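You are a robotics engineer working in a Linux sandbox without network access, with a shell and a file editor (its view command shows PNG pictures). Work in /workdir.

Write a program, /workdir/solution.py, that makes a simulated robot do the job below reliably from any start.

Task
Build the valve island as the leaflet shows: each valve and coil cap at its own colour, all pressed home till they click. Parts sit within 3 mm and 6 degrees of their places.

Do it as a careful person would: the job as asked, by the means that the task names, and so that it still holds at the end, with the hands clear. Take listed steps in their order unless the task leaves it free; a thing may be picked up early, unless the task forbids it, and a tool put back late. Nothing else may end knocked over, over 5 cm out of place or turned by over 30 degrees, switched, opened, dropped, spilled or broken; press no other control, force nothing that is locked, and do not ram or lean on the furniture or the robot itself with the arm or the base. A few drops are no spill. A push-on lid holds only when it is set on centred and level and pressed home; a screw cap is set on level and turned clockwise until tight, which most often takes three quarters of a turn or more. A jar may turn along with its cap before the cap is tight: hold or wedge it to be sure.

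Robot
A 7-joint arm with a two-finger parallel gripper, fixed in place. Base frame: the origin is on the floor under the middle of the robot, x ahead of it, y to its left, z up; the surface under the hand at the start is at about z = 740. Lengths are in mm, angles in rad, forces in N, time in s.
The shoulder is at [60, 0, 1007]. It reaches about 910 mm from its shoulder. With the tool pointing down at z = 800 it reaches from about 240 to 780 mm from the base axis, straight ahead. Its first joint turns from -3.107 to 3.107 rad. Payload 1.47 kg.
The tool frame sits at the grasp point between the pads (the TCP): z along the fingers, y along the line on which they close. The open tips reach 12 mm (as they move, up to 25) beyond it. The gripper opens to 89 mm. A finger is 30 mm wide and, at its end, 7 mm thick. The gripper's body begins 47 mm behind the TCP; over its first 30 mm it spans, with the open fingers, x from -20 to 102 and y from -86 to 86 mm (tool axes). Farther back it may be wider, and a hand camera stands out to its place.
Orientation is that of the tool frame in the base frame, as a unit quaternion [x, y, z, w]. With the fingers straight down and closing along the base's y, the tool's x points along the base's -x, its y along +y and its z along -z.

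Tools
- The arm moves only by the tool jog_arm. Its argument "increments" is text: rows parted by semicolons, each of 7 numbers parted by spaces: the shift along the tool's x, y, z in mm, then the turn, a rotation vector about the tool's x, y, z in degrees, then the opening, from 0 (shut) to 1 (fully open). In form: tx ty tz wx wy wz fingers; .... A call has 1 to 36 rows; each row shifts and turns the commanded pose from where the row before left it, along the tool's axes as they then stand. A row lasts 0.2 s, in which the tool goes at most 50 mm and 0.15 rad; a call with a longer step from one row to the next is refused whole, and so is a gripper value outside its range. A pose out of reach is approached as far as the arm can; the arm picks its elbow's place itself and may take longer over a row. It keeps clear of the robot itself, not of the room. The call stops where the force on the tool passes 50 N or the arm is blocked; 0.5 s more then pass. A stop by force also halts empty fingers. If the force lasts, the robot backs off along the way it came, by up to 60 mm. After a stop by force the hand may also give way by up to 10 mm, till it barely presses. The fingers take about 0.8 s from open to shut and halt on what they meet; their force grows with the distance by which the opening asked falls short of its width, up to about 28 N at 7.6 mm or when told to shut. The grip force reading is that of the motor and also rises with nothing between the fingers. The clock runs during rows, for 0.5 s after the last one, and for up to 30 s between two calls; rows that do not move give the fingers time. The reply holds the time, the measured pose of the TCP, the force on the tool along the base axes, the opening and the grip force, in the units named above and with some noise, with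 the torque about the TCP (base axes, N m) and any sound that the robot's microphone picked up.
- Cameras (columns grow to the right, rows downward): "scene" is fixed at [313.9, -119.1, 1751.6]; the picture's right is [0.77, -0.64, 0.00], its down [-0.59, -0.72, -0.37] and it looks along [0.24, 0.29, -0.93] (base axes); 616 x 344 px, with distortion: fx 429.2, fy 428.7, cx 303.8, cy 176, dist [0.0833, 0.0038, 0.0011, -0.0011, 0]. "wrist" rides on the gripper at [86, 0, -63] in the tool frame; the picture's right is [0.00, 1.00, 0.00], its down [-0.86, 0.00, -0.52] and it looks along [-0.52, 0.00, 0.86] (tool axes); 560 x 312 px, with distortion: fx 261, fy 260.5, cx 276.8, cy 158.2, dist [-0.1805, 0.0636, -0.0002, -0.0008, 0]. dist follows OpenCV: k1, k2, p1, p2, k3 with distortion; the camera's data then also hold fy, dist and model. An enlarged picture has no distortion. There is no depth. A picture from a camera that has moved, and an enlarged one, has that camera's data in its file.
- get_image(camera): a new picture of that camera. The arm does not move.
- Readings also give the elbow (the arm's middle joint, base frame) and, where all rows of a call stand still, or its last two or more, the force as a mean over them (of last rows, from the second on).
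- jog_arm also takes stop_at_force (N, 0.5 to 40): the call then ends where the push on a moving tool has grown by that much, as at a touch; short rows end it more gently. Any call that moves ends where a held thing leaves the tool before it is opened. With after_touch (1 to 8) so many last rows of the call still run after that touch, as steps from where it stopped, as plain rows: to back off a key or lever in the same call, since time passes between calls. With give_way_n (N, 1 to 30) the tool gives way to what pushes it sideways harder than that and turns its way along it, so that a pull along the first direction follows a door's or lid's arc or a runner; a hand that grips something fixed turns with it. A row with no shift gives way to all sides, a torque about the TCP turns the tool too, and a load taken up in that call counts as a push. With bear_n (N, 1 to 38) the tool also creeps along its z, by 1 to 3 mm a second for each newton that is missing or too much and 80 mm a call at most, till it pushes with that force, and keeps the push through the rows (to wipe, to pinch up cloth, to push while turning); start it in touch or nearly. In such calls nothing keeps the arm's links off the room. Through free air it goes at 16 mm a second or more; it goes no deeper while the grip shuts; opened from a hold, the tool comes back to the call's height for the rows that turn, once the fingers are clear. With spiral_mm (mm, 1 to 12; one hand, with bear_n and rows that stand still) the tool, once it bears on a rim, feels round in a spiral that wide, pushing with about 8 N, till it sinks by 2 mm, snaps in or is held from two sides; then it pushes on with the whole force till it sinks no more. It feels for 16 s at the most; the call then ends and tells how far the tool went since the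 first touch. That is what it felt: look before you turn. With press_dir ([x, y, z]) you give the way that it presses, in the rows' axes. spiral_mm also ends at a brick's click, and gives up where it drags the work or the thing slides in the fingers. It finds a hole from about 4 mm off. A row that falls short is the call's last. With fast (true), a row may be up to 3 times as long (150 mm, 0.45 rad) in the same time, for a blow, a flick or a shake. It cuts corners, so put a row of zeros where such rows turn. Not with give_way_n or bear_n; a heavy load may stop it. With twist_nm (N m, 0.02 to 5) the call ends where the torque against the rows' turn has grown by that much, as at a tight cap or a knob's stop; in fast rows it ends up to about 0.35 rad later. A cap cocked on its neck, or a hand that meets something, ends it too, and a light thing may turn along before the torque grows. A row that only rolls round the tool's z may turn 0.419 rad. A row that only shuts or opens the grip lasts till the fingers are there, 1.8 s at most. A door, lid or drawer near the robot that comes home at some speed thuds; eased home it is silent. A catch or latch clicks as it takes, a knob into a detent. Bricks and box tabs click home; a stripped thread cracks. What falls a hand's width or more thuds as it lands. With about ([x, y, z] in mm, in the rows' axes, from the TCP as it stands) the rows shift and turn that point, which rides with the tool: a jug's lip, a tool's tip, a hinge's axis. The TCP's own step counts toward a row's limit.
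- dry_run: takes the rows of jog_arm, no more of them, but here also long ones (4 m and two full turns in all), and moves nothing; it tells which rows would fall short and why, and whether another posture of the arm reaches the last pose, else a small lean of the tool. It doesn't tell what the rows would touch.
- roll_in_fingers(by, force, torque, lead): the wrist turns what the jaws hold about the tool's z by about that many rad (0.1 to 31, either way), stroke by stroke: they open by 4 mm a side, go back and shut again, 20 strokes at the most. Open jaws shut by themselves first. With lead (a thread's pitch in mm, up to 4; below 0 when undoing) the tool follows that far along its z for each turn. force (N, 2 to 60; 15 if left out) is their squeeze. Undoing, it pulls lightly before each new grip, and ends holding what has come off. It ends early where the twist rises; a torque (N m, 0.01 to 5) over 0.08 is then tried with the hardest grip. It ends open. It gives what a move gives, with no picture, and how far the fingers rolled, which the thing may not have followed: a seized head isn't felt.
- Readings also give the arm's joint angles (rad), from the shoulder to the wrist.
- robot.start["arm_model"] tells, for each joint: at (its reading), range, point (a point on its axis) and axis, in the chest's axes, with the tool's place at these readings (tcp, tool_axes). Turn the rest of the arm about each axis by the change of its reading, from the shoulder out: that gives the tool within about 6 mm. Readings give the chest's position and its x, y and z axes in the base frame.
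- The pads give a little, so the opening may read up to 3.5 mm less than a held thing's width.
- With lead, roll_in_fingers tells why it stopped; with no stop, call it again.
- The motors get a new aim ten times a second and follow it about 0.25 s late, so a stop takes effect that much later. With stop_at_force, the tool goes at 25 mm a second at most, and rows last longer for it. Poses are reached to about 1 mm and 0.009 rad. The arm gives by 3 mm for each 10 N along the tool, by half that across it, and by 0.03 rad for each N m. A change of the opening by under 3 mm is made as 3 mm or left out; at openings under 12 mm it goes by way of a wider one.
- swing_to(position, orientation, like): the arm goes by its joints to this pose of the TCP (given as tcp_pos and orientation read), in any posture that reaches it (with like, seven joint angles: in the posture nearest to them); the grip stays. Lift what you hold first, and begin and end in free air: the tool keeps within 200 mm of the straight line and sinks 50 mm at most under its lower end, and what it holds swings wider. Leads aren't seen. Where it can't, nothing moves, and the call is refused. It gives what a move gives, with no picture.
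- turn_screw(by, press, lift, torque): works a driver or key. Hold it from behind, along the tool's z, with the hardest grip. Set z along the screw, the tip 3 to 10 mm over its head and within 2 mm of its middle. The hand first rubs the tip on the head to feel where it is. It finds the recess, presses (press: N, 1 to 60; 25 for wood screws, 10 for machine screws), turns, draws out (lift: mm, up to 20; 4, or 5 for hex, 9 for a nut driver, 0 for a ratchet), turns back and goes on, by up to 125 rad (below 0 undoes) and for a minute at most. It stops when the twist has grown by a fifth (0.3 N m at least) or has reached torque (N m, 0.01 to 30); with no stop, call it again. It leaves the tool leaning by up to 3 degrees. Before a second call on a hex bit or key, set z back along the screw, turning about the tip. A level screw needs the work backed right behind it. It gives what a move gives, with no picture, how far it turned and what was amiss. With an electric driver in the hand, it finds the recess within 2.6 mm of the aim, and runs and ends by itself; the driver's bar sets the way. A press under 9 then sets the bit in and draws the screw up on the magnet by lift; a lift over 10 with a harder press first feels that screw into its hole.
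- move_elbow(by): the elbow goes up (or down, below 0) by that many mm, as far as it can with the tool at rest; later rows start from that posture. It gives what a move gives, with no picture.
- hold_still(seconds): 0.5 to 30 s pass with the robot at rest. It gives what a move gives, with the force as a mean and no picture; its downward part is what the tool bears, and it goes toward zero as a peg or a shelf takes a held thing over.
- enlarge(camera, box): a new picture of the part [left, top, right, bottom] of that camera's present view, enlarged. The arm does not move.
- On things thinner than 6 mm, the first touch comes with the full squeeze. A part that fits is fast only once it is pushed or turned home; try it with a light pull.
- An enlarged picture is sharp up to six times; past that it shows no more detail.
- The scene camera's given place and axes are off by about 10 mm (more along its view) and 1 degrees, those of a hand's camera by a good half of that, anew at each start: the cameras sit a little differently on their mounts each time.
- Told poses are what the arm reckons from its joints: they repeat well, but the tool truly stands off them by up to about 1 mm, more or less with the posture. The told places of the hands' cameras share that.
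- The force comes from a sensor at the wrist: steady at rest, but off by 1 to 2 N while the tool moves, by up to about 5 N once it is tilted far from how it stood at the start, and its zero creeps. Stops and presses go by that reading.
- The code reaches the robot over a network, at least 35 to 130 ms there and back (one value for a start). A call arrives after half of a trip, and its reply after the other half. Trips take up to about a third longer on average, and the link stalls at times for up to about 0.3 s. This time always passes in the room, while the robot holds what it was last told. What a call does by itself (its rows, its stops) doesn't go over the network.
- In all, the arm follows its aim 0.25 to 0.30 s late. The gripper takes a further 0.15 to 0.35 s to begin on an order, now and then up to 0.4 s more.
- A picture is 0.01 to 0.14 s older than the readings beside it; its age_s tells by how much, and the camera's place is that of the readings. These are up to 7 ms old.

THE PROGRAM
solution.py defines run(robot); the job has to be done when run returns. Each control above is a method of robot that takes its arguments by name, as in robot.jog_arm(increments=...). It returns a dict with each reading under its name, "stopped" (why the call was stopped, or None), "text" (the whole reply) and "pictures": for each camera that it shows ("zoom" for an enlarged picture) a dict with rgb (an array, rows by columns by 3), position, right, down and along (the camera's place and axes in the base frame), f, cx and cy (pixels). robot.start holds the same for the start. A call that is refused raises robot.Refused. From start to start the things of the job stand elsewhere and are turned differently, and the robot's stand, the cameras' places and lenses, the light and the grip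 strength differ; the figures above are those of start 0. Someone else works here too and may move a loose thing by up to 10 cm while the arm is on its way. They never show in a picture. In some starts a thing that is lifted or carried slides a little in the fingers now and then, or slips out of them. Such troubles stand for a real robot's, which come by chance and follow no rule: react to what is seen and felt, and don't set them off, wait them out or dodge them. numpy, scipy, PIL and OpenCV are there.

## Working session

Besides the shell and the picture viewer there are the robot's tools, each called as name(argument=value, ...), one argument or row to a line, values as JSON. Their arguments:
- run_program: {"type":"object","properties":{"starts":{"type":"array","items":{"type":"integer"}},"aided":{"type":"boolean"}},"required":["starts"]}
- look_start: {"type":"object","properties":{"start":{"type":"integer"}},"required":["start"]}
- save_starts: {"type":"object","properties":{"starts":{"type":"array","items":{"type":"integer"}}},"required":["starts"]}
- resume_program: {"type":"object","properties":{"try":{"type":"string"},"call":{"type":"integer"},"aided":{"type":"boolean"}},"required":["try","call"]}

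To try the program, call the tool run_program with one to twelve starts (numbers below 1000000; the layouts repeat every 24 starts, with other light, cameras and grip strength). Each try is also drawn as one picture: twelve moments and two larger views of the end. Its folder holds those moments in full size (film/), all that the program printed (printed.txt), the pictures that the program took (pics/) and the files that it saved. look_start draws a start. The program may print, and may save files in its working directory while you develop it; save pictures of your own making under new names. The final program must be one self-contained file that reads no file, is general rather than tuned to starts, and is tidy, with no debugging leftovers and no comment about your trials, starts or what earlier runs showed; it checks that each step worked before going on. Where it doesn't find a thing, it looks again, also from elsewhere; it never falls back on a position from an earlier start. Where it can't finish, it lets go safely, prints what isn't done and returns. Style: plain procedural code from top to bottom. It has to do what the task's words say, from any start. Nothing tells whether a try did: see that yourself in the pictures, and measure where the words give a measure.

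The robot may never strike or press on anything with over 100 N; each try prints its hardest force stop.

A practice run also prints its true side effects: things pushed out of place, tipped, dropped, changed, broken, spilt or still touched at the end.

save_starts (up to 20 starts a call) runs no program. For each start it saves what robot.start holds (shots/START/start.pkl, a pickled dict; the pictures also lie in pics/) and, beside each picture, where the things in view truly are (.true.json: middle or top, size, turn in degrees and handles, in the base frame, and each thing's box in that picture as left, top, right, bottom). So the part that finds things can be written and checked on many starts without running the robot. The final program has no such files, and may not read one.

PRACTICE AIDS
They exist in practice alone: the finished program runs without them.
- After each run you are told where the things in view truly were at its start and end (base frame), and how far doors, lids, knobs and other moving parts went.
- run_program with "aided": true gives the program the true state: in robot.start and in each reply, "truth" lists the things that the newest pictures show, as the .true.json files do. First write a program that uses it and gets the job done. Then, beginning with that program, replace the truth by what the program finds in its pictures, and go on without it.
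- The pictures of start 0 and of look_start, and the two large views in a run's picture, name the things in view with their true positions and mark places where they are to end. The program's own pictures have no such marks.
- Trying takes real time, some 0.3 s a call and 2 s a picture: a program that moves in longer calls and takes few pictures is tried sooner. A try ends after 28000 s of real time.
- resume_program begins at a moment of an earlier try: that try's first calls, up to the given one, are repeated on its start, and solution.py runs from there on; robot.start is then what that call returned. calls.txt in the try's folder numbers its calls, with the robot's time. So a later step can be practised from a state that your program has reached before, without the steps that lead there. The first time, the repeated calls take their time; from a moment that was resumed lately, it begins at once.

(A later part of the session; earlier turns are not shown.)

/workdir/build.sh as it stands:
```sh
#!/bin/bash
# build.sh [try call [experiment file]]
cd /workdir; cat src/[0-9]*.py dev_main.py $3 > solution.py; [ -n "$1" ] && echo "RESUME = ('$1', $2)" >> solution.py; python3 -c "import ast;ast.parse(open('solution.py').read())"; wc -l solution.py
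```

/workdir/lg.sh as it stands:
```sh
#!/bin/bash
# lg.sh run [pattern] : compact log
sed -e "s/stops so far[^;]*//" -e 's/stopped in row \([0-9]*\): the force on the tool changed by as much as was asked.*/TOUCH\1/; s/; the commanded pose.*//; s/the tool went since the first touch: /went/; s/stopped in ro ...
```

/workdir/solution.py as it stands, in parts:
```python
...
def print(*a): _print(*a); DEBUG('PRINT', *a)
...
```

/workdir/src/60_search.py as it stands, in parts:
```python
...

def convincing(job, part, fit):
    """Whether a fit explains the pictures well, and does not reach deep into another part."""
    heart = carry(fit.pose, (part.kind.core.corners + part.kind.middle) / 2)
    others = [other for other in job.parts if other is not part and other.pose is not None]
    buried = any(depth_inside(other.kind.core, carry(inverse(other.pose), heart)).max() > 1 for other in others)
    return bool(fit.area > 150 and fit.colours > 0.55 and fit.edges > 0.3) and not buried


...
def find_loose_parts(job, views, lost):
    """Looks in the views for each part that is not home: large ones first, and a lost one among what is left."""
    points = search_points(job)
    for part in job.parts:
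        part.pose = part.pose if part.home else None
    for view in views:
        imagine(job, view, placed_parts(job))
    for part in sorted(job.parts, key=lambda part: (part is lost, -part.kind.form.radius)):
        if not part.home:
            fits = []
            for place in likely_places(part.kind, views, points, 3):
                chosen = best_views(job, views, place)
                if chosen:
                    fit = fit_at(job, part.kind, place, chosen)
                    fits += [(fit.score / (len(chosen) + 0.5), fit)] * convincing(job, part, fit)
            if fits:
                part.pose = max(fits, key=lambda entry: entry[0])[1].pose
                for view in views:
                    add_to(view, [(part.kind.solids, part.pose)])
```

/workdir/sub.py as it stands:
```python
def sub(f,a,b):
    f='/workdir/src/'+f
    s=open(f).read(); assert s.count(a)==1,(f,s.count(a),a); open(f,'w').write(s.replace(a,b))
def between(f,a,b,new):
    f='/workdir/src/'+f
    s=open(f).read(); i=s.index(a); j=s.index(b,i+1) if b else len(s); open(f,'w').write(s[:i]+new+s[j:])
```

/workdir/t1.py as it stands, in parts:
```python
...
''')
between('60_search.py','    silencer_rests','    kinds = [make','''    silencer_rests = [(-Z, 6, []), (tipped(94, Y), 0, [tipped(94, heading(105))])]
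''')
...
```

View /workdir/v/a.png

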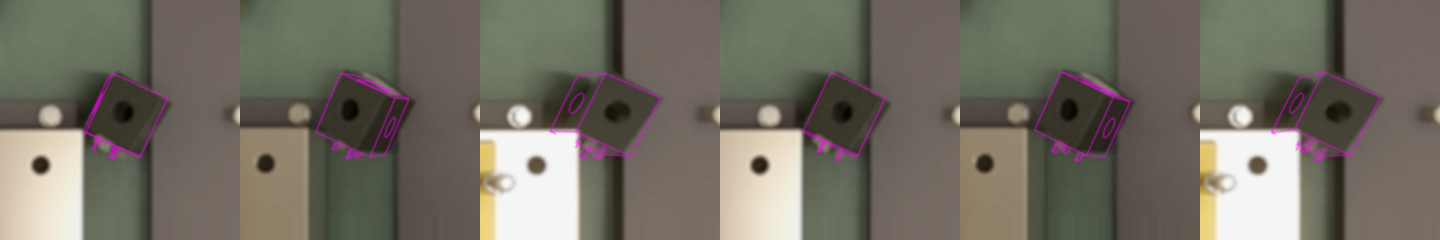

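```bash
cd /workdir && python3 - <<'E'
from sub import *
sub('60_search.py','def convincing(job, part, fit):','def convincing(job, part, fit, least_edges=0.3):')
sub('60_search.py','fit.colours > 0.55 and fit.edges > 0.3)','fit.colours > 0.55 and fit.edges > least_edges)')
sub('60_search.py','''                    fits += [(fit.score / (len(chosen) + 0.5), fit)] * convincing(job, part, fit)
''','''                    if convincing(job, part, fit, least_edges=0.22 if fit.colours > 0.85 else 0.3):
                        fits.append((fit.score / (len(chosen) + 0.5), fit))
''')
E
for s in 263 264 267 268; do echo == $s; ./lg.sh 059_start$s | grep -v "push:" | grep -B6 -A3 "PRINT: [a-z]" | cut -c1-140; done | head -150
```

```text
== 263
[907] inspect: elbow n3 c0.83 e0.51 
[907] misfit: 202.2 -38.8 90.0 1.5 False False
[907] move: elbow cost 5.5 axis [-1. 0. -0.] lean 30/60 w13.8 open 22.0 way 0 at [ -4. -188. -22.]
[911] glance: elbow n1 c0.81 e0.55 near 0.38 far 0.55 moved [-1.7 0.5 -0.4 -0.1 0.5 -0.1] FAR
[915] grip: gap 13.7 for 13.8 slack [ 0.8 0. -0.7 -0. -0.2 0. ] F[1.7, 0.0, 0.1]
[921] glance: elbow n1 c0.12 e0.72 near 0.72 far 0.78 moved [-0. 0.2 -0. -0. 0. 0. ]
[921] PRINT: elbow: the part has shifted in the fingers
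[936] inspect: elbow n3 c0.83 e0.43 
[936] misfit: 202.6 -38.5 87.4 -133.6 False False
[936] move: elbow cost 3.0 axis [-1. 0. -0.] lean 57/30 w16.1 open 24.0 way 0 at [ -12. -157. -23.]
== 264
[84] set down at: -0.6
[86] shut in: elbow inf inf
[92] inspect: elbow n3 c0.97 e0.54 
[92] move: elbow cost 4.8 axis [ 0. 0.2 -1. ] lean 11/None w37.0 open 46.0 way 0 at [-145. 37. -22.]
[96] glance: elbow n1 c0.96 e0.57 near 0.39 far 0.57 moved [-1.3 -1.5 -0.8 -0.9 0.7 0.7] FAR
[100] grip: gap 28.8 for 37.0 slack [ 0.8 -0. 0.1 0. -0. 0. ] F[-0.2, 0.5, 3.6]
[101] PRINT: elbow: the fingers did not close on the part as they should
[108] inspect: green valve n3 c0.96 e0.52 
[108] misfit: 292.9 -35.0 89.9 -130.3 False False
[108] move: green valve cost 5.5 axis [-0. -1. -0.] lean 60/30 w53.7 open 62.0 way 0 at [-331. -155. -21.]
--
[325] inspect: yellow valve n3 c0.91 e0.51 
[325] misfit: 0.6 -0.6 0.6 0.0 True True
[332] inspect: coil n3 c0.85 e0.60 
[332] misfit: 381.9 -60.7 1.0 -175.2 False False
[332] move: coil cost 0.6 axis [-1. -0. 0.] lean 1/0 w24.0 open 32.0 way 0 at [275. 182. -33.]
[336] glance: coil n1 c0.00 e0.12 near 0.12 far 0.12 moved [-0. -0.1 -0. -0. 0. -0. ]
[336] PRINT: coil: the part is not where it was
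[345] inspect: coil n3 c0.72 e0.29 
[386] survey: missing []
[392] inspect: coil n3 c0.87 e0.42 
== 267
[713] inspect: silencer n3 c0.97 e0.59 
[713] misfit: 86.6 -41.5 94.2 28.5 False False
[713] move: silencer cost 10.3 axis [-0. -0. 1.] lean 4/4 w36.0 open 44.0 way 11 at [ 56. -71. -24.]
[717] glance: silencer n1 c0.98 e0.62 near 0.62 far 0.62 moved [ 0. 0.2 0. 0. -0. 0. ]
[721] grip: gap 36.0 for 36.0 slack [-0.2 0. -0.1 0. -0.1 -0. ] F[-0.1, 0.1, 0.4]
[723] reply: swing_to [-0.3, 0.4, 0.2] heard: thud ; stopped: the held thing left the tool
[723] PRINT: silencer: a swing was stopped: the held thing left the tool
[730] inspect: silencer n3 c0.97 e0.59 
[730] misfit: 92.3 -41.9 95.8 -21.2 False False
[730] move: silencer cost 6.3 axis [ 1. -0. 0.] lean 51/45 w13.4 open 22.0 way 0 at [ 67. -91. -24.]
--
[855] inspect: elbow n3 c0.88 e0.55 
[855] misfit: 205.0 -39.8 90.6 -1.3 False False
[855] move: elbow cost 5.5 axis [-1. -0. 0.] lean 31/60 w13.8 open 22.0 way 0 at [ 1. -188. -23.]
[860] glance: elbow n1 c0.91 e0.59 near 0.59 far 0.61 moved [-0.1 -0.1 -0.1 -0. 0. -0. ]
[864] grip: gap 13.6 for 13.8 slack [-0.1 -0. -0.2 -0. -0.1 -0. ] F[-1.2, 0.8, 0.5]
[865] [-1.1, 0.8, 0.2] stopped in row 3: the held thing left the tool
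[865] PRINT: elbow: the hand met something, or lost what it held
[875] inspect: elbow n3 c0.76 e0.39 
[875] misfit: 136.9 -30.0 54.1 144.5 False False
[875] move: elbow cost 15.3 axis [-1. 0. 0.] lean 18/45 w17.0 open 30.0 way 10 at [ -57. -130. -23.]
[881] glance: elbow n1 c0.54 e0.22 near 0.22 far 0.23 moved [ 0. -0. 0. -0. -0. 0.]
[881] PRINT: elbow: the part is not where it was
[888] inspect: elbow n3 c0.90 e0.56 
[888] misfit: 124.0 -39.1 95.1 82.8 False False
[888] move: elbow cost 8.0 axis [0.1 1. 0. ] lean 5/8 w28.3 open 42.0 way 15 at [-59. -95. -21.]
--
[938] inspect: elbow n3 c0.91 e0.51 
[938] misfit: 202.7 -39.5 95.2 -45.2 False False
[938] move: elbow cost 11.0 axis [-0.1 -1. -0. ] lean 5/6 w28.3 open 42.0 way 33 at [ 16. -169. -22.]
[942] glance: elbow n1 c0.93 e0.52 near 0.43 far 0.52 moved [-1.2 0.5 -0.5 -0.5 0.7 0.2] FAR
[946] grip: gap 27.5 for 28.3 slack [ 1.2 0. -0.2 0. -0.2 -0. ] F[0.0, 0.3, 0.2]
[950] glance: elbow n1 c0.00 e0.10 near 0.10 far 0.11 moved [ 0. -0. 0. 0. -0. -0.]
[950] PRINT: elbow: the part has shifted in the fingers
[951] [0.4, 0.3, 0.2] stopped in row 1: the held thing left the tool
[959] inspect: elbow n3 c0.83 e0.42 
[959] misfit: 170.7 -33.8 92.4 52.7 False False
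[959] move: elbow cost 15.3 axis [-0. 0. -1.] lean 24/3 w37.0 open 46.0 way 8 at [ -55. -147. -17.]
[964] glance: elbow n1 c0.82 e0.27 near 0.27 far 0.28 moved [-0. -0. -0. 0. -0. 0.]
[964] PRINT: elbow: the part is not where it was
[971] inspect: elbow n3 c0.91 e0.52 
[971] misfit: 172.9 -39.0 95.0 16.2 False False
[971] move: elbow cost 15.2 axis [ 0.1 -1. -0. ] lean 5/5 w28.3 open 42.0 way 17 at [ -54. -150. -21.]
--
[995] inspect: elbow n3 c0.92 e0.54 
[995] misfit: 203.3 -39.4 94.8 -133.6 False False
[995] move: elbow cost 14.5 axis [ 0. -0. 1.] lean 16/67 w37.0 open 46.0 way 14 at [ 15. -171. -21.]
[999] glance: elbow n1 c0.95 e0.54 near 0.54 far 0.55 moved [ 0.1 -0.2 0.1 0. 0. -0. ]
[1003] grip: gap 36.8 for 37.0 slack [-0.1 0. -0.6 -0. 0.1 -0. ] F[0.3, 0.8, 2.7]
[1007] reply: swing_to [0.0, -0.9, 1.1] heard: thud ; stopped: the held thing left the tool
[1007] PRINT: elbow: a swing was stopped: the held thing left the tool
[1015] inspect: elbow n3 c0.94 e0.59 
[1015] misfit: 203.7 -39.8 94.8 -133.5 False False
[1015] move: elbow cost 11.9 axis [-0. 0. -1.] lean 60/23 w37.0 open 46.0 way 32 at [ -12. -187. -22.]
== 268
[315] inspect: coil n3 c0.73 e0.65 
[315] misfit: 414.4 -59.7 0.7 83.4 False False
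[315] move: coil cost 3.1 axis [ 1. 0. -0.] lean 14/15 w24.0 open 32.0 way 1 at [345. 60. -32.]
[319] glance: coil n1 c0.94 e0.67 near 0.67 far 0.69 moved [ 0.2 0.6 0.1 0.2 -0.1 -0. ]
[323] grip: gap 23.9 for 24.0 slack [ 0.3 0. 0.3 -0. -0.2 0. ] F[0.3, -0.7, 0.3]
[324] [0.2, -0.5, 0.0] stopped in row 4: the held thing left the tool
[324] PRINT: coil: the hand met something, or lost what it held
[333] inspect: coil n3 c0.85 e0.57 
[333] misfit: 422.9 -59.4 0.9 87.7 False False
[333] move: coil cost 3.8 axis [-1. -0. 0.] lean 29/30 w24.0 open 32.0 way 5 at [354. 53. -31.]
--
[610] inspect: blue cap n3 c0.99 e0.63 
[610] misfit: 0.3 0.2 1.0 0 True True
[616] inspect: red cap n3 c0.99 e0.63 
[616] misfit: 360.3 -86.2 0.5 0 False False
[616] move: red cap cost 1.3 axis [ 1. 0. -0.] lean 0/0 w19.0 open 26.0 way 0 at [ 340. -160. -31.]
[620] glance: red cap n1 c0.00 e0.15 near 0.15 far 0.16 moved [ 0. 0. 0. 0. -0. 0.]
[620] PRINT: red cap: the part is not where it was
[628] inspect: red cap n3 c0.00 e0.00 
[669] survey: missing []
[676] inspect: red cap n3 c0.98 e0.60 
```

```bash
cd /workdir && awk 'length>120' src/*.py | grep -v DEBUG; cp -r src src_ctx11a; ./build.sh
```

```text
2094 solution.py
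```

run_program(
  starts=[269,270,271,272,273,274],
)

```text
start 269: the program ran to its end; ended at 1505 s after 971 calls; force stops 0; side effects: none; picture: runs/061_start269/film.png
truly, at the start (base frame, mm): solenoid coil middle [595.0, -26.0, 762.0], turned -122.0 degrees; solenoid coil middle [603.0, -120.0, 762.0], turned -2.0 degrees; solenoid coil middle [717.0, 123.0, 753.0], turned -147.0 degrees; solenoid coil middle [649.0, -130.0, 762.0], turned -166.0 degrees; green valve middle [502.0, 516.0, 757.0], turned 91.0 degrees; green coil cap middle [555.0, -5.0, 756.0], turned -90.0 degrees; blue valve middle [423.0, 404.0, 752.0], turned 1.0 degrees; blue coil cap middle [555.0, -55.0, 756.0], turned -90.0 degrees; red valve middle [584.0, 513.0, 756.0], turned 34.0 degrees; red coil cap middle [445.0, -153.0, 747.0], turned 155.0 degrees; yellow valve middle [607.0, 387.0, 787.0], turned -88.0 degrees; yellow coil cap middle [386.0, -57.0, 747.0], turned 21.0 degrees; bronze silencer middle [483.0, 100.0, 747.0], turned 52.0 degrees; bronze silencer middle [437.0, 115.0, 747.0], turned 147.0 degrees; inlet elbow middle [706.0, 319.0, 758.0], turned 80.0 degrees; stop tube middle [512.0, -250.0, 759.0], turned -90.0 degrees
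truly, at the end (base frame, mm): solenoid coil middle [587.0, 204.0, 813.0], turned -90.0 degrees; solenoid coil middle [587.0, 115.0, 813.0], turned -90.0 degrees; solenoid coil middle [587.0, 159.0, 813.0], turned -90.0 degrees; solenoid coil middle [587.0, 248.0, 813.0], turned -90.0 degrees; green valve middle [577.0, 247.0, 799.0], turned -90.0 degrees; green coil cap middle [587.0, 247.0, 834.0], turned -113.0 degrees; blue valve middle [577.0, 203.0, 799.0], turned -90.0 degrees; blue coil cap middle [587.0, 203.0, 834.0], turned -58.0 degrees; red valve middle [577.0, 159.0, 799.0], turned -90.0 degrees; red coil cap middle [587.0, 159.0, 834.0], turned 179.0 degrees; yellow valve middle [577.0, 115.0, 799.0], turned -90.0 degrees; yellow coil cap middle [587.0, 115.0, 834.0], turned 65.0 degrees; bronze silencer middle [594.0, 73.0, 780.0], turned -150.0 degrees; bronze silencer middle [560.0, 73.0, 780.0], turned 150.0 degrees; inlet elbow middle [572.0, 293.0, 781.0], turned -90.0 degrees; coil board middle [587.0, -55.0, 750.0], turned -90.0 degrees
coil: the part is not where it was
The valve island is built.

start 270: the program ran to its end; ended at 1707 s after 1013 calls; force stops 0; side effects: none; picture: runs/061_start270/film.png
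truly, at the start (base frame, mm): solenoid coil middle [423.0, -521.0, 762.0], turned -135.0 degrees; solenoid coil middle [340.0, -589.0, 762.0], turned -132.0 degrees; solenoid coil middle [563.0, -485.0, 753.0], turned -39.0 degrees; solenoid coil middle [416.0, -615.0, 762.0], turned -135.0 degrees; green valve middle [682.0, 17.0, 752.0], turned 147.0 degrees; green coil cap middle [424.0, -431.0, 750.0], turned -16.0 degrees; blue valve middle [600.0, -149.0, 761.0], turned -136.0 degrees; blue coil cap middle [371.0, -506.0, 756.0], turned 165.0 degrees; red valve middle [801.0, -135.0, 752.0], turned 100.0 degrees; red coil cap middle [318.0, -537.0, 756.0], turned -135.0 degrees; yellow valve middle [639.0, -211.0, 785.0], turned 22.0 degrees; yellow coil cap middle [350.0, -182.0, 747.0], turned 109.0 degrees; bronze silencer middle [471.0, -325.0, 747.0], turned -74.0 degrees; bronze silencer middle [358.0, -674.0, 747.0], turned 115.0 degrees; inlet elbow middle [493.0, -251.0, 749.0], turned 0.0 degrees; coil board middle [376.0, -525.0, 750.0], turned -135.0 degrees
truly, at the end (base frame, mm): solenoid coil middle [559.0, -342.0, 813.0], turned -137.0 degrees; solenoid coil middle [590.0, -311.0, 813.0], turned -135.0 degrees; solenoid coil middle [496.0, -405.0, 813.0], turned -135.0 degrees; solenoid coil middle [527.0, -373.0, 813.0], turned -137.0 degrees; green valve middle [582.0, -304.0, 799.0], turned -135.0 degrees; green coil cap middle [589.0, -311.0, 834.0], turned 96.0 degrees; blue valve middle [551.0, -335.0, 799.0], turned -135.0 degrees; blue coil cap middle [558.0, -342.0, 834.0], turned 147.0 degrees; red valve middle [520.0, -366.0, 799.0], turned -135.0 degrees; red coil cap middle [527.0, -373.0, 834.0], turned -115.0 degrees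; yellow valve middle [489.0, -398.0, 799.0], turned -135.0 degrees; yellow coil cap middle [496.0, -405.0, 834.0], turned 60.0 degrees; bronze silencer middle [448.0, -415.0, 780.0], turned 105.0 degrees; bronze silencer middle [472.0, -439.0, 780.0], turned 104.0 degrees; inlet elbow middle [611.0, -268.0, 781.0], turned -135.0 degrees; valve board middle [681.0, -149.0, 750.0], turned -140.0 degrees
green cap: the part has shifted in the fingers
elbow: the part is not where it was
The valve island is built.

start 271: the program ran to its end; ended at 1449 s after 934 calls; force stops 0; side effects: none; picture: runs/061_start271/film.png
truly, at the start (base frame, mm): solenoid coil middle [716.0, 126.0, 753.0], turned 64.0 degrees; solenoid coil middle [619.0, -68.0, 762.0], turned 10.0 degrees; solenoid coil middle [699.0, 24.0, 757.0], turned -106.0 degrees; solenoid coil middle [771.0, -135.0, 753.0], turned 111.0 degrees; green valve middle [418.0, 442.0, 752.0], turned 170.0 degrees; green coil cap middle [550.0, -41.0, 756.0], turned -80.0 degrees; blue valve middle [450.0, 343.0, 753.0], turned -118.0 degrees; blue coil cap middle [576.0, -90.0, 756.0], turned -124.0 degrees; red valve middle [593.0, 518.0, 756.0], turned 90.0 degrees; red coil cap middle [567.0, -139.0, 756.0], turned -80.0 degrees; yellow valve middle [637.0, 359.0, 761.0], turned -109.0 degrees; yellow coil cap middle [522.0, 207.0, 749.0], turned -59.0 degrees; bronze silencer middle [418.0, 264.0, 747.0], turned -7.0 degrees; bronze silencer middle [406.0, 130.0, 747.0], turned -174.0 degrees; inlet elbow middle [659.0, 518.0, 758.0], turned -175.0 degrees; valve board middle [587.0, 423.0, 750.0], turned -90.0 degrees
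truly, at the end (base frame, mm): solenoid coil middle [586.0, 159.0, 813.0], turned -90.0 degrees; solenoid coil middle [587.0, 115.0, 813.0], turned -90.0 degrees; solenoid coil middle [587.0, 203.0, 813.0], turned -90.0 degrees; solenoid coil middle [587.0, 247.0, 813.0], turned -90.0 degrees; green valve middle [577.0, 247.0, 799.0], turned -90.0 degrees; green coil cap middle [587.0, 247.0, 834.0], turned 3.0 degrees; blue valve middle [577.0, 203.0, 799.0], turned -90.0 degrees; blue coil cap middle [587.0, 203.0, 834.0], turned -108.0 degrees; red valve middle [577.0, 159.0, 799.0], turned -90.0 degrees; red coil cap middle [587.0, 159.0, 834.0], turned -70.0 degrees; yellow valve middle [577.0, 115.0, 799.0], turned -90.0 degrees; yellow coil cap middle [587.0, 115.0, 834.0], turned 121.0 degrees; bronze silencer middle [594.0, 73.0, 780.0], turned -150.0 degrees; bronze silencer middle [560.0, 73.0, 780.0], turned 150.0 degrees; inlet elbow middle [572.0, 293.0, 781.0], turned -90.0 degrees; valve board middle [587.0, 423.0, 750.0], turned -90.0 degrees
The valve island is built.

start 272: the program ran to its end; ended at 1858 s after 1126 calls; force stops 0; side effects: none; picture: runs/061_start272/film.png
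truly, at the start (base frame, mm): solenoid coil middle [608.0, 65.0, 762.0], turned 90.0 degrees; solenoid coil middle [617.0, 9.0, 762.0], turned -90.0 degrees; solenoid coil middle [652.0, 149.0, 752.0], turned -128.0 degrees; solenoid coil middle [812.0, 56.0, 753.0], turned 27.0 degrees; green valve middle [469.0, 583.0, 762.0], turned 165.0 degrees; green coil cap middle [555.0, 95.0, 756.0], turned -90.0 degrees; blue valve middle [409.0, 523.0, 755.0], turned 165.0 degrees; blue coil cap middle [555.0, 45.0, 756.0], turned -90.0 degrees; red valve middle [585.0, 549.0, 764.0], turned 154.0 degrees; red coil cap middle [629.0, -58.0, 747.0], turned -152.0 degrees; yellow valve middle [571.0, 464.0, 766.0], turned -104.0 degrees; yellow coil cap middle [470.0, 230.0, 747.0], turned 146.0 degrees; bronze silencer middle [421.0, 219.0, 747.0], turned 147.0 degrees; bronze silencer middle [726.0, -66.0, 747.0], turned -106.0 degrees; inlet elbow middle [479.0, 314.0, 758.0], turned -118.0 degrees; coil board middle [587.0, 45.0, 750.0], turned -90.0 degrees
truly, at the end (base frame, mm): solenoid coil middle [586.0, 259.0, 813.0], turned -90.0 degrees; solenoid coil middle [587.0, 216.0, 813.0], turned -89.0 degrees; solenoid coil middle [587.0, 304.0, 813.0], turned -90.0 degrees; solenoid coil middle [587.0, 347.0, 813.0], turned -90.0 degrees; green valve middle [577.0, 347.0, 799.0], turned -90.0 degrees; green coil cap middle [587.0, 347.0, 834.0], turned -152.0 degrees; blue valve middle [577.0, 303.0, 799.0], turned -90.0 degrees; blue coil cap middle [587.0, 303.0, 834.0], turned -138.0 degrees; red valve middle [577.0, 259.0, 799.0], turned -90.0 degrees; red coil cap middle [587.0, 259.0, 834.0], turned -170.0 degrees; yellow valve middle [577.0, 215.0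, 799.0], turned -90.0 degrees; yellow coil cap middle [587.0, 215.0, 834.0], turned 126.0 degrees; bronze silencer middle [560.0, 173.0, 780.0], turned 150.0 degrees; bronze silencer middle [594.0, 173.0, 780.0], turned -150.0 degrees; inlet elbow middle [572.0, 393.0, 781.0], turned -89.0 degrees; coil board middle [587.0, 45.0, 750.0], turned -90.0 degrees
red valve: the part did not go into its seat
yellow valve: the hand met something, or lost what it held
The valve island is built.

start 273: the program ran to its end; ended at 1699 s after 1018 calls; force stops 0; side effects: none; picture: runs/061_start273/film.png
truly, at the start (base frame, mm): solenoid coil middle [617.0, -19.0, 762.0], turned -90.0 degrees; solenoid coil middle [594.0, -94.0, 762.0], turned -99.0 degrees; solenoid coil middle [715.0, 121.0, 753.0], turned 21.0 degrees; solenoid coil middle [708.0, -90.0, 762.0], turned -159.0 degrees; green valve middle [543.0, 521.0, 757.0], turned 89.0 degrees; green coil cap middle [555.0, -5.0, 756.0], turned -90.0 degrees; blue valve middle [418.0, 425.0, 752.0], turned -1.0 degrees; blue coil cap middle [547.0, -81.0, 756.0], turned 179.0 degrees; red valve middle [632.0, 522.0, 754.0], turned 89.0 degrees; red coil cap middle [547.0, -167.0, 747.0], turned 172.0 degrees; yellow valve middle [616.0, 383.0, 787.0], turned -91.0 degrees; yellow coil cap middle [410.0, 158.0, 747.0], turned -160.0 degrees; bronze silencer middle [515.0, 122.0, 747.0], turned -52.0 degrees; bronze silencer middle [448.0, -34.0, 747.0], turned 38.0 degrees; inlet elbow middle [462.0, 330.0, 749.0], turned 94.0 degrees; coil board middle [587.0, -55.0, 750.0], turned -90.0 degrees
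truly, at the end (base frame, mm): solenoid coil middle [587.0, 204.0, 813.0], turned -90.0 degrees; solenoid coil middle [587.0, 159.0, 813.0], turned -90.0 degrees; solenoid coil middle [588.0, 116.0, 813.0], turned -90.0 degrees; solenoid coil middle [587.0, 247.0, 813.0], turned -90.0 degrees; green valve middle [577.0, 247.0, 799.0], turned -90.0 degrees; green coil cap middle [587.0, 247.0, 834.0], turned -119.0 degrees; blue valve middle [577.0, 203.0, 799.0], turned -90.0 degrees; blue coil cap middle [588.0, 203.0, 834.0], turned -91.0 degrees; red valve middle [577.0, 159.0, 799.0], turned -90.0 degrees; red coil cap middle [587.0, 159.0, 834.0], turned 148.0 degrees; yellow valve middle [577.0, 115.0, 799.0], turned -90.0 degrees; yellow coil cap middle [587.0, 115.0, 834.0], turned -160.0 degrees; bronze silencer middle [594.0, 73.0, 780.0], turned -90.0 degrees; bronze silencer middle [560.0, 73.0, 780.0], turned 150.0 degrees; inlet elbow middle [572.0, 293.0, 781.0], turned -89.0 degrees; coil board middle [587.0, -55.0, 750.0], turned -90.0 degrees
The valve island is built.

start 274: the program ran to its end; ended at 1770 s after 1094 calls; force stops 0; side effects: none; picture: runs/061_start274/film.png
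truly, at the start (base frame, mm): solenoid coil middle [139.0, -639.0, 762.0], turned -120.0 degrees; solenoid coil middle [59.0, -617.0, 762.0], turned 180.0 degrees; solenoid coil middle [259.0, -676.0, 753.0], turned -161.0 degrees; solenoid coil middle [73.0, -665.0, 762.0], turned -37.0 degrees; green valve middle [556.0, -452.0, 760.0], turned 88.0 degrees; green coil cap middle [132.0, -533.0, 756.0], turned 153.0 degrees; blue valve middle [424.0, -489.0, 752.0], turned -84.0 degrees; blue coil cap middle [66.0, -411.0, 747.0], turned -10.0 degrees; red valve middle [549.0, -590.0, 771.0], turned -9.0 degrees; red coil cap middle [-17.0, -627.0, 747.0], turned 121.0 degrees; yellow valve middle [378.0, -646.0, 754.0], turned -90.0 degrees; yellow coil cap middle [145.0, -497.0, 756.0], turned 180.0 degrees; bronze silencer middle [191.0, -699.0, 747.0], turned -75.0 degrees; bronze silencer middle [100.0, -781.0, 747.0], turned -7.0 degrees; inlet elbow middle [502.0, -431.0, 749.0], turned -98.0 degrees; clear barrel middle [-193.0, -512.0, 784.0], turned -180.0 degrees
truly, at the end (base frame, mm): solenoid coil middle [308.0, -587.0, 813.0], turned -180.0 degrees; solenoid coil middle [353.0, -587.0, 813.0], turned -180.0 degrees; solenoid coil middle [396.0, -587.0, 813.0], turned -180.0 degrees; solenoid coil middle [264.0, -587.0, 813.0], turned -180.0 degrees; green valve middle [397.0, -577.0, 799.0], turned 180.0 degrees; green coil cap middle [397.0, -587.0, 834.0], turned 134.0 degrees; blue valve middle [353.0, -577.0, 799.0], turned 180.0 degrees; blue coil cap middle [353.0, -587.0, 834.0], turned -8.0 degrees; red valve middle [309.0, -577.0, 799.0], turned 180.0 degrees; red coil cap middle [309.0, -587.0, 834.0], turned 60.0 degrees; yellow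 valve middle [265.0, -577.0, 799.0], turned 180.0 degrees; yellow coil cap middle [265.0, -587.0, 834.0], turned 119.0 degrees; bronze silencer middle [223.0, -560.0, 780.0], turned 60.0 degrees; bronze silencer middle [223.0, -594.0, 780.0], turned 120.0 degrees; inlet elbow middle [443.0, -572.0, 781.0], turned -180.0 degrees; valve board middle [565.0, -581.0, 750.0], turned 178.0 degrees
green valve: the part has shifted in the fingers
blue valve: the part is not where it was
yellow valve: a swing was stopped: the held thing left the tool; the commanded pose is now the measured one
The valve island is built.
```

```bash
cd /workdir; diff -r src src_ctx11a && echo same; ./final.sh; awk 'length>120' solution.py; python3 - <<'E'
import ast,re,collections
s=open('/workdir/solution.py').read(); t=ast.parse(s)
words=collections.Counter(re.findall(r'[A-Za-z_][A-Za-z_0-9]*',s))
for n in t.body:
    names=[n.name] if isinstance(n,(ast.FunctionDef,ast.ClassDef)) else [x.id for tg in getattr(n,'targets',[]) for x in ast.walk(tg) if isinstance(x,ast.Name)]
    for m in names:
        if words[m]<2: print('unused',m)
for f in ast.walk(t):
    if isinstance(f,ast.FunctionDef):
        st={x.id for x in ast.walk(f) if isinstance(x,ast.Name) and isinstance(x.ctx,ast.Store)}|{a.arg for a in f.args.args}
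        ld={x.id for x in ast.walk(f) if isinstance(x,ast.Name) and isinstance(x.ctx,ast.Load)}
        if st-ld-{'_'}: print(f.name,st-ld-{'_'})
E
grep -n -i -E "open\(|pickle|truth|debug|start [0-9]|trial|earlier run" solution.py; cat src/70_plan.py
```

```text
same
1994 solution.py
0
unused run
likelihoods {'table'}


# ---------------------------------------------------------------- ways to grip a part

def make_grips(kind, closing_axes):
    """Tool poses in a part's frame at which both pads lie well on it, with the cost of an unsure hold.

    An upright part that can spin lines itself up with the pads only in a grip from its front to its back.
    """
    step, found = kind.form.radius / 9, []
    for axis in closing_axes:
        plane = frame_along(axis, X if axis[2] else Z)
        cells = grid(range(-70, 71), range(-70, 71), [0]) @ plane.T
        enter, leave = np.swapaxes([ray_span(body, cells, axis) for body in kind.solids if not body.springy], 0, 1)
        low, high = np.where(enter < leave, enter, np.inf).min(0), np.where(enter < leave, leave, -np.inf).max(0)
        cells, low, high = cells[low < high], low[low < high], high[low < high]
        for angle in range(0, 360 // len(kind.twins) if axis[2] else 360, 15):
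            forward = turn(axis, angle) @ plane[:, 0]
            rotation = frame_along(forward, np.cross(axis, forward))
            x, _, z = (cells @ rotation).T
            sides = np.arange(-20, 21) * step + kind.middle @ rotation[:, 0]
            tips = np.arange(z.min() + 3, min(z.min() + 62, z.max() + 6), step)
            side, tip = grid(sides[(sides > x.min() - 12) & (sides < x.max() + 12)], tips).T
            inset = np.minimum(15 - np.abs(x - side[:, None]), tip[:, None] - z)
            top, bottom = np.where(inset > -1.5, high, -99).max(1), np.where(inset > -1.5, low, 99).min(1)
            sag = np.maximum(top[:, None] - high, low - bottom[:, None])
            under = (sag < 1.5) & (inset > 0.5) & (tip[:, None] - z < 36)
            patch = under & (sag < 0.6)
            k = np.flatnonzero((patch.sum(1) >= 10) & (under.sum(1) >= 25) & (top - bottom > 11) & (top - bottom < 60))
            shares, width = patch[k] / patch[k].sum(1, keepdims=True), (top - bottom)[k]
            centre, bite = shares @ cells, (under * inset)[k].sum(1) / under[k].sum(1)
            spread = np.sqrt(shares @ (cells ** 2).sum(1) - (centre ** 2).sum(1))
            lever = np.linalg.norm(np.cross(centre - kind.middle, axis), axis=1)
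            hold = 4 / spread + (kind.form.radius * lever / spread) ** 2 / 7000 + 0.6 * np.maximum(0, 4.5 - bite)
            press = 0.3 * np.linalg.norm(centre[:, :2], axis=1) / spread
            places = np.c_[side[k], (top + bottom)[k] / 2, tip[k] - tip_reach(width)] @ rotation.T
            found.append((pose(rotation, places), width, np.full(len(k), len(found)), hold, press))
    tool, width, family, hold_cost, press_cost = map(np.concatenate, zip(*found))
    depth = width * (np.abs(tool[:, :3, 1] @ kind.twins[:, :3, 1].T).max(1) > 0.999)
    spin_cost = kind.spins * (12 * (depth < depth.max() - 1) + 0.1 * np.abs(inverse(tool)[:, 0, 3]))
    return Bag(tool=tool, width=width, family=family, hold_cost=hold_cost, press_cost=press_cost, spin_cost=spin_cost)


def openings_for(kind, placed, tools, widths):
    """How far the fingers have to be open to pass a part on their way straight down to these tool poses."""
    points = np.concatenate([kind.form.corners[::2], kind.rough.faces.at[::2]])
    points = (carry(placed, points) - np.array([0, 5, 11, 19, 30])[:, None, None] * Z).reshape(-1, 3)
    needed = np.zeros(len(tools))
    for batch, (x, y, z) in in_batches(inverse(tools), points):
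        between = (np.abs(x) < 16.5) & (z < tip_reach(widths[batch])[:, None] + 1.5)
        needed[batch] = 2 * (np.abs(y) * between).max(1)
    return np.maximum(widths, needed) + 7


def crowding(room, tools, shut, opened):
    """The cost of bringing the hand this close to things (inf: it would touch them), or of their blocking its view."""
    hand, costs = hand_shape(shut, opened), np.full(len(tools), np.inf)
    k = np.flatnonzero(intrusion(room, tools, hand.points[::9], hand.levels[::9]) < 0)
    k = k[intrusion(room, tools[k], hand.points, hand.levels) < 0]
    costs[k] = 0.15 * np.clip(intrusion(room, tools[k], hand.points[hand.levels == TIGHT], ROOMY), 0, 8)
    costs[k] += 1.5 * (intrusion(room, shifted(tools[k], 22 * Z), LINE_OF_SIGHT, ROOMY) > 0)
    return costs


def failure_costs(job, tools):
    """The cost of tool poses for being like those at which something went wrong."""
    return sum(2 * np.exp(-(((tools - failed)[:, :3] * [3, 3, 3, 0.06]) ** 2).sum((1, 2))) for failed in job.failures)


def grip_options(job, room, kind, placed, askew=np.eye(3)):
    """For each grip on a part at a pose: its cost (inf: impossible), the part's best twin pose and the opening.

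    With askew, the grips are laid out as if the part stood turned by so much.
    """
    grips, middle = kind.grips, carry(placed, kind.middle)
    twins = pose(askew, middle - askew @ middle) @ placed @ kind.twins
    tools = (twins[:, None] @ grips.tool).reshape(-1, 4, 4)
    widths, families = np.tile(grips.width, len(twins)), (grips.family + 1000 * np.arange(len(twins))[:, None]).ravel()
    lean = np.degrees(np.arccos(-tools[:, 2, 2].clip(-1, 1)))
    roll = np.degrees(np.arcsin(np.abs(tools[:, 2, 1]).clip(0, 1)))
    costs, openings = np.full(len(tools), np.inf), np.zeros(len(tools))
    k = np.flatnonzero((lean < 64) & (roll < 45))
    k = k[intrusion(room, tools[k], grid((-14, 14), (0,), (20,)), BARE) < 30]
    openings[k] = np.ceil(openings_for(kind, placed, tools[k], widths[k]) / 2) * 2
    k = k[openings[k] < FULL_GAP]
    gaps = np.c_[widths[k] // 3 * 3, openings[k]]
    for gap in np.unique(gaps, axis=0):
        same = k[(gaps == gap).all(1)]
        costs[same] = crowding(room, tools[same], *gap) + (lean[same] / 55) ** 2 + (roll[same] / 25) ** 2
    costs += failure_costs(job, tools)
    k = np.argsort(costs)[:np.isfinite(costs).sum()]
    _, first, family = np.unique(families[k], return_index=True, return_inverse=True)
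    if len(k):
        low_and_high = np.concatenate([tools[k[first]], shifted(tools[k[first]], 90 * Z)])
        costs[k] += postures(job, room, low_and_high)[1].reshape(2, -1).max(0)[family]
    costs = costs.reshape(len(twins), -1)
    best = costs.argmin(0)
    return Bag(cost=costs.min(0), pose=twins[best], opening=openings.reshape(costs.shape)[best, np.arange(len(best))])


# ---------------------------------------------------------------- planning the way to the seat

def free_spot(job, room):
    """A pose on the table in front of the manifold, far from all things."""
    free = ndimage.distance_transform_edt(room.layers[BARE][::4, ::4] < 1 - MANIFOLD_HEIGHT) * 4
    x, y = np.indices(free.shape) * 4 + MAP_CORNER[:, None, None]
    merit = np.where(y > -230, np.minimum(free, 110) - 0.1 * np.hypot(x, y + 170), -np.inf)
    return job.manifold @ pose(place=(x.flat[merit.argmax()], y.flat[merit.argmax()], -MANIFOLD_HEIGHT))


def lying_on(spot, kind, down, drop):
    """A part's pose over a spot, with a direction of its own pointing down."""
    rotation = frame_along(-down, np.eye(3)[np.abs(down).argmin()]).T
    return spot @ pose(rotation, -rotation @ kind.middle * [1, 1, 0] + Z * (drop + (kind.hull @ unit(down)).max()))


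def stopovers(job, room, part):
    """The ways to set a part down on the table, with the options for letting go and for taking it up again."""
    kind, stops = part.kind, []
    for spot in free_spot(job, room) @ pose(turn(Z, np.arange(0, 360, 90))):
        for down, risk, releases in kind.rests:
            lying = lying_on(spot, kind, down, 0)
            take = grip_options(job, room, kind, lying)
            risk += 3 * sum(np.abs(earlier - lying)[:3, :3].max() < 0.1 for earlier in part.stops)
            stops.append(Bag(put=take, take=take, risk=risk, lying=lying))
            for tilted in releases:
                put = grip_options(job, room, kind, lying_on(spot, kind, tilted, 2.5))
                stops.append(Bag(put=put, take=take, risk=risk + 0.7, lying=lying))
    return stops


def cheapest(job, part, take, ways):
    """The best transfer that the arm can carry out. A way is a cost for each grip, with the options for letting go."""
    kind, grips = part.kind, part.kind.grips
    totals = take.cost + np.array([costs for costs, _ in ways])
    for _ in range(30):
        way, k = np.unravel_index(totals.argmin(), totals.shape)
        if np.isinf(totals[way, k]):
            break
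        start, put = part.pose if kind.rocks else take.pose[k], ways[way][1]
        tool, target = inverse(start) @ take.pose[k] @ grips.tool[k], put and put.pose[k]
        points = outline(take.opening[k], kind, inverse(tool))
        if all(way_out(job, shifted(end @ tool, -2 * Z), points) for end in (start, target) if end is not None):
            return Bag(cost=totals[way, k], start=start, opening=take.opening[k], grip=tool, width=grips.width[k],
                       target=target, way=way)
        totals[way, grips.family == grips.family[k]] = np.inf
    return None


def plan_lift(job, part, costs):
    """The best grip just to get hold of a part, if need be askew to its faces: it turns as the fingers shut."""
    kind, room = part.kind, room_of(job, placed_parts(job, without=part))
    for degrees in ([0], [10] * 6, [20] * 6):
        turns = turn(np.array([X, -X, Y, -Y, Z, -Z])[:len(degrees)], np.array(degrees))
        moves = [cheapest(job, part, grip_options(job, room, kind, part.pose, askew), [(costs, None)])
                 for askew in turns]
        if any(moves):
            return min(filter(None, moves), key=lambda move: move.cost)
    return None


def levelling(part):
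    """A part that rocks lies a little askew on its side. It is gripped as if it were turned level by so much."""
    across = part.pose[:3, 1]
    slope = np.degrees(np.arcsin(across[2].clip(-1, 1)))
    return turn(np.cross(Z, across), slope) if part.kind.rocks and abs(slope) < 11 else np.eye(3)


def plan_move(job, part, to_seat=True):
    """The next transfer on a part's cheapest way to its seat: straight there, or to the table for another grip.

    A stopover that the part has had before counts as risky, so that it is not set down the same way for ever.
    """
    kind, grips = part.kind, part.kind.grips
    room = room_of(job, placed_parts(job, without=part))
    take, seat = grip_options(job, room, kind, part.pose, levelling(part)), grip_options(job, room, kind, part.seat)
    finish = seat.cost + grips.press_cost + grips.hold_cost
    easy = to_seat & (take.cost + finish < finish.min() + 4.5)
    move = cheapest(job, part, take, [(np.where(easy, finish, np.inf), seat)])
    if move is None and np.isfinite(take.cost.min()):
        finish[np.isin(grips.family, grips.family[easy])] = np.inf
        stops, onward = stopovers(job, room, part), finish
        for _ in range(4):
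            via = [stop.put.cost + grips.hold_cost + 2 + stop.risk + (stop.take.cost + onward).min() for stop in stops]
            onward = np.min([finish, *via], axis=0)
        ways = [(np.where(to_seat, finish, np.inf), seat)] + [(costs, stop.put) for costs, stop in zip(via, stops)]
        move = cheapest(job, part, take, ways)
        if move and move.way:
            part.stops.append(stops[move.way - 1].lying)
    return move or plan_lift(job, part, grips.hold_cost)
```

```bash
cd /workdir && sed -n '55,209p' src/45_camera.py | grep -v DEBUG
```

```text
def look_from(job, eye, point, downs):
    """Brings the camera to eye, in the first of the turns that can be reached."""
    goals = poses_to_look(job, eye, point, np.array(downs, float))
    joints, costs = postures(job, job.room, goals)
    clear = intrusion(job.room, goals, outline_points(job), SWING) < 0
    for k in np.flatnonzero(clear & np.isfinite(costs))[:2]:
        with suppress(Stuck):
            travel(job, goals[k], joints[k])
            return True
    return False


# ---------------------------------------------------------------- finding the manifold

def dark_spots(view, size):
    """The middles of round dark spots up to this many pixels across."""
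    grey = cv2.GaussianBlur(cv2.cvtColor(view.rgb, cv2.COLOR_RGB2GRAY).astype(np.float32), (0, 0), 0.7)
    around = cv2.morphologyEx(grey, cv2.MORPH_CLOSE, cv2.getStructuringElement(cv2.MORPH_ELLIPSE, (size | 1,) * 2))
    _, labels, boxes, centres = cv2.connectedComponentsWithStats((grey < 0.6 * around).astype(np.uint8))
    spots = []
    for k, (left, top, width, height, area) in list(enumerate(boxes))[1:]:
        if area >= 5 and min(left, top, grey.shape[1] - left - width, grey.shape[0] - top - height) > 0:
            pixels = np.argwhere(labels[top:top + height, left:left + width] == k)
            spread = np.linalg.eigvalsh(np.cov(pixels.T, bias=True) + np.eye(2) / 12)
            if spread[0] > 0.25 * spread[1] and area > 0.93 * 4 * np.pi * np.sqrt(spread.prod()):
                spots.append(centres[k])
    return np.reshape(spots, (-1, 2))


def match_holes(view):
    """The manifold's pose if its pattern of holes shows in the view, else None."""
    level = NOMINAL_TABLE + MANIFOLD_HEIGHT
    spots = dark_spots(view, int(16 * view.f / (view.pose[2, 3] - level)))
    seen, pattern = on_level(view, spots, level) @ [1, 1j, 0], HOLES @ [1, 1j, 0]
    best, found = 8.5, None
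    for a, b in np.argwhere(np.abs(np.abs(seen[:, None] - seen) / 88 - 1) < 0.1):
        scale = (seen[b] - seen[a]) / 88
        for origin in seen[a] - pattern[:4] * scale:
            misses = np.abs((origin + pattern * scale)[:, None] - seen).min(1)
            score = np.maximum(0, 1 - (misses / 5) ** 2).sum()
            if score > best:
                best, found = score, pose(turn(Z, np.degrees(np.angle(scale))), (origin.real, origin.imag, level))
    return found


def sightings(job):
    """Looks round the table from high up and close to the robot, and gives the manifold's pose whenever it shows."""
    for reach, bearing in grid((570, 660, 440), (0, -35, -65, 30, 60, -95)):
        eye, point = heading(bearing) * 520 + Z * (NOMINAL_TABLE + 390), heading(bearing) * reach + Z * NOMINAL_TABLE
        goals = poses_to_look(job, eye, point, np.array([bearing + 180]))
        joints, costs = postures(job, None, goals)
        if np.isfinite(costs[0]):
            with suppress(Stuck):
                swing(job, joints[0], goals[0])
            found = match_holes(photograph(job, job.lens.size[[0, 1, 0, 1]] * [0.12, 0, 0.88, 0.76]))
            if found is not None:
                yield found


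def calibrate(job, views, height):
    """Fits the camera's true place on the hand and the manifold's pose to the holes in these views."""
    def unpack(x):
        lift = x[8] if height is None else height - job.manifold[2, 3]
        return nudged(job.lens.error, x[:6]), nudged(job.manifold, np.r_[x[6:8], lift, 0, 0, x[9]])

    def misses(x):
        error, manifold = unpack(x)
        out = [x[:3] / 30, x[3:6] / 0.05, x[8:9] / 50]
        for view, holes, pixels in pairs:
            view.pose = view.told @ error
            size = np.linalg.norm(view.pose[:3, 3] - manifold[:3, 3]) / view.f
            out.append((project(view, carry(manifold, holes)) - pixels).ravel() * size)
        return np.concatenate(out)

    spots = [dark_spots(v, int(18 * v.f / np.linalg.norm(v.pose[:3, 3] - job.manifold[:3, 3]))) for v in views]
    x = np.zeros(10)
    for leeway in (35, 3):
        pairs, (error, manifold) = [], unpack(x)
        for view, pixels in zip(views, spots):
            view.pose = view.told @ error
            apart = on_level(view, pixels, manifold[2, 3]) - carry(manifold, HOLES)[:, None]
            shifts = apart[np.linalg.norm(apart, axis=2) < leeway]
            if len(shifts):
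                gaps = np.linalg.norm(apart - shifts[:, None, None], axis=3)
                gaps = gaps[np.argmin(np.minimum(gaps.min(2), 10).sum(1))]
                near = gaps.min(1) < min(8, leeway)
                if near.sum() >= 6:
                    pairs.append((view, HOLES[near], pixels[gaps.argmin(1)[near]]))
        if len(pairs) < 5:
            raise Stuck("the manifold's holes show in too few pictures")
        x = least_squares(misses, x, loss="soft_l1", f_scale=0.3, x_scale="jac").x
    job.lens.error, job.manifold = unpack(x)


def feel_height(job):
    """The height at which the shut fingertips meet the manifold's top, or None."""
    set_gap(job, 0)
    goals = job.manifold @ pose(frame_along(-Z, heading(np.array([90, 45, 135]))), Z * (tip_reach(0) + 90))
    joints, costs = postures(job, job.room, goals)
    travel(job, goals[costs.argmin()], joints[costs.argmin()])
    above = job.aim
    touched = glide(job, shifted(above, -80 * Z), guard=5) and not glide(job, shifted(above, -98 * Z), guard=2, row=1.5)
    height = job.tool[2, 3] - tip_reach(0)
    glide(job, above)
    return height if touched and abs(height - job.manifold[2, 3]) < 4 else None


def visit(job, stations, shift):
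    """Takes the camera high over the work place, to one station after the other."""
    front = bearing_of(-job.manifold[:3, 1])
    for x, y, ahead in stations:
        eye = carry(job.manifold, np.array([x, y, 370]) + shift)
        point = eye + job.manifold[:3, :3] @ [0, ahead, -400]
        if look_from(job, eye, point, front + np.array([0, 25, -25, 50, -50])):
            yield


def quarters(job):
    corners = grid((0, 0.46), (0, 0.46))
    return [photograph(job, np.r_[corner, corner + 0.54] * job.lens.size[[0, 1, 0, 1]]) for corner in corners]


def first_look(job):
    """Pictures of the whole work place, from the free space over the manifold; they also calibrate the camera."""
    x, y = np.indices(MAP_SIZE) + MAP_CORNER[:, None, None]
    unknown = np.select([x < -355, (x > 420) | (y > 165)], [SKY, 260], 45)
    job.room = make_room(job, unknown.astype(np.float32))
    front = bearing_of(-job.manifold[:3, 1])
    middle, close_ups, tiles = job.manifold[:3, 3], [], []
    for eye, down in (((0, 50, 230), 0), ((-120, -10, 210), 80), ((0, -150, 250), 0), ((120, -10, 210), -80)):
        if look_from(job, carry(job.manifold, eye), middle, front + down + np.array([0, 25, -25])):
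            close_ups.append(photograph_of(job, middle, 90))
    for _ in visit(job, OVERVIEW, 0):
        close_ups.append(photograph_of(job, middle, 100))
        tiles += quarters(job)
    calibrate(job, close_ups, None)
    calibrate(job, close_ups, feel_height(job))
    for view in tiles:
        view.pose = view.told @ job.lens.error
    return tiles


def begin(robot):
    """The job's state at the start."""
    job = Bag(robot=robot, arm=read_arm(robot.start), pressed=None, held=None, in_hand=None, parts=[], failures=[],
              attempt=None, opening=1.0, random=np.random.default_rng(0))
    note(job, robot.start)
    job.aim = job.tool
    picture = robot.start["pictures"]["wrist"]
    matrix = np.array([[picture["f"], 0, picture["cx"]], [0, picture["fy"], picture["cy"]], [0, 0, 1]])
    job.lens = Bag(matrix=matrix, distortion=np.array(picture["dist"], float), error=np.eye(4),
                   size=np.array(picture["rgb"].shape[1::-1], float), mount=inverse(job.tool) @ told_pose(picture))
    return job
```

```bash
cd /workdir && cp solution.py final_c.py && md5sum solution.py
```

```text
d3250778ddd152abb14f59502a0948ad  solution.py
```

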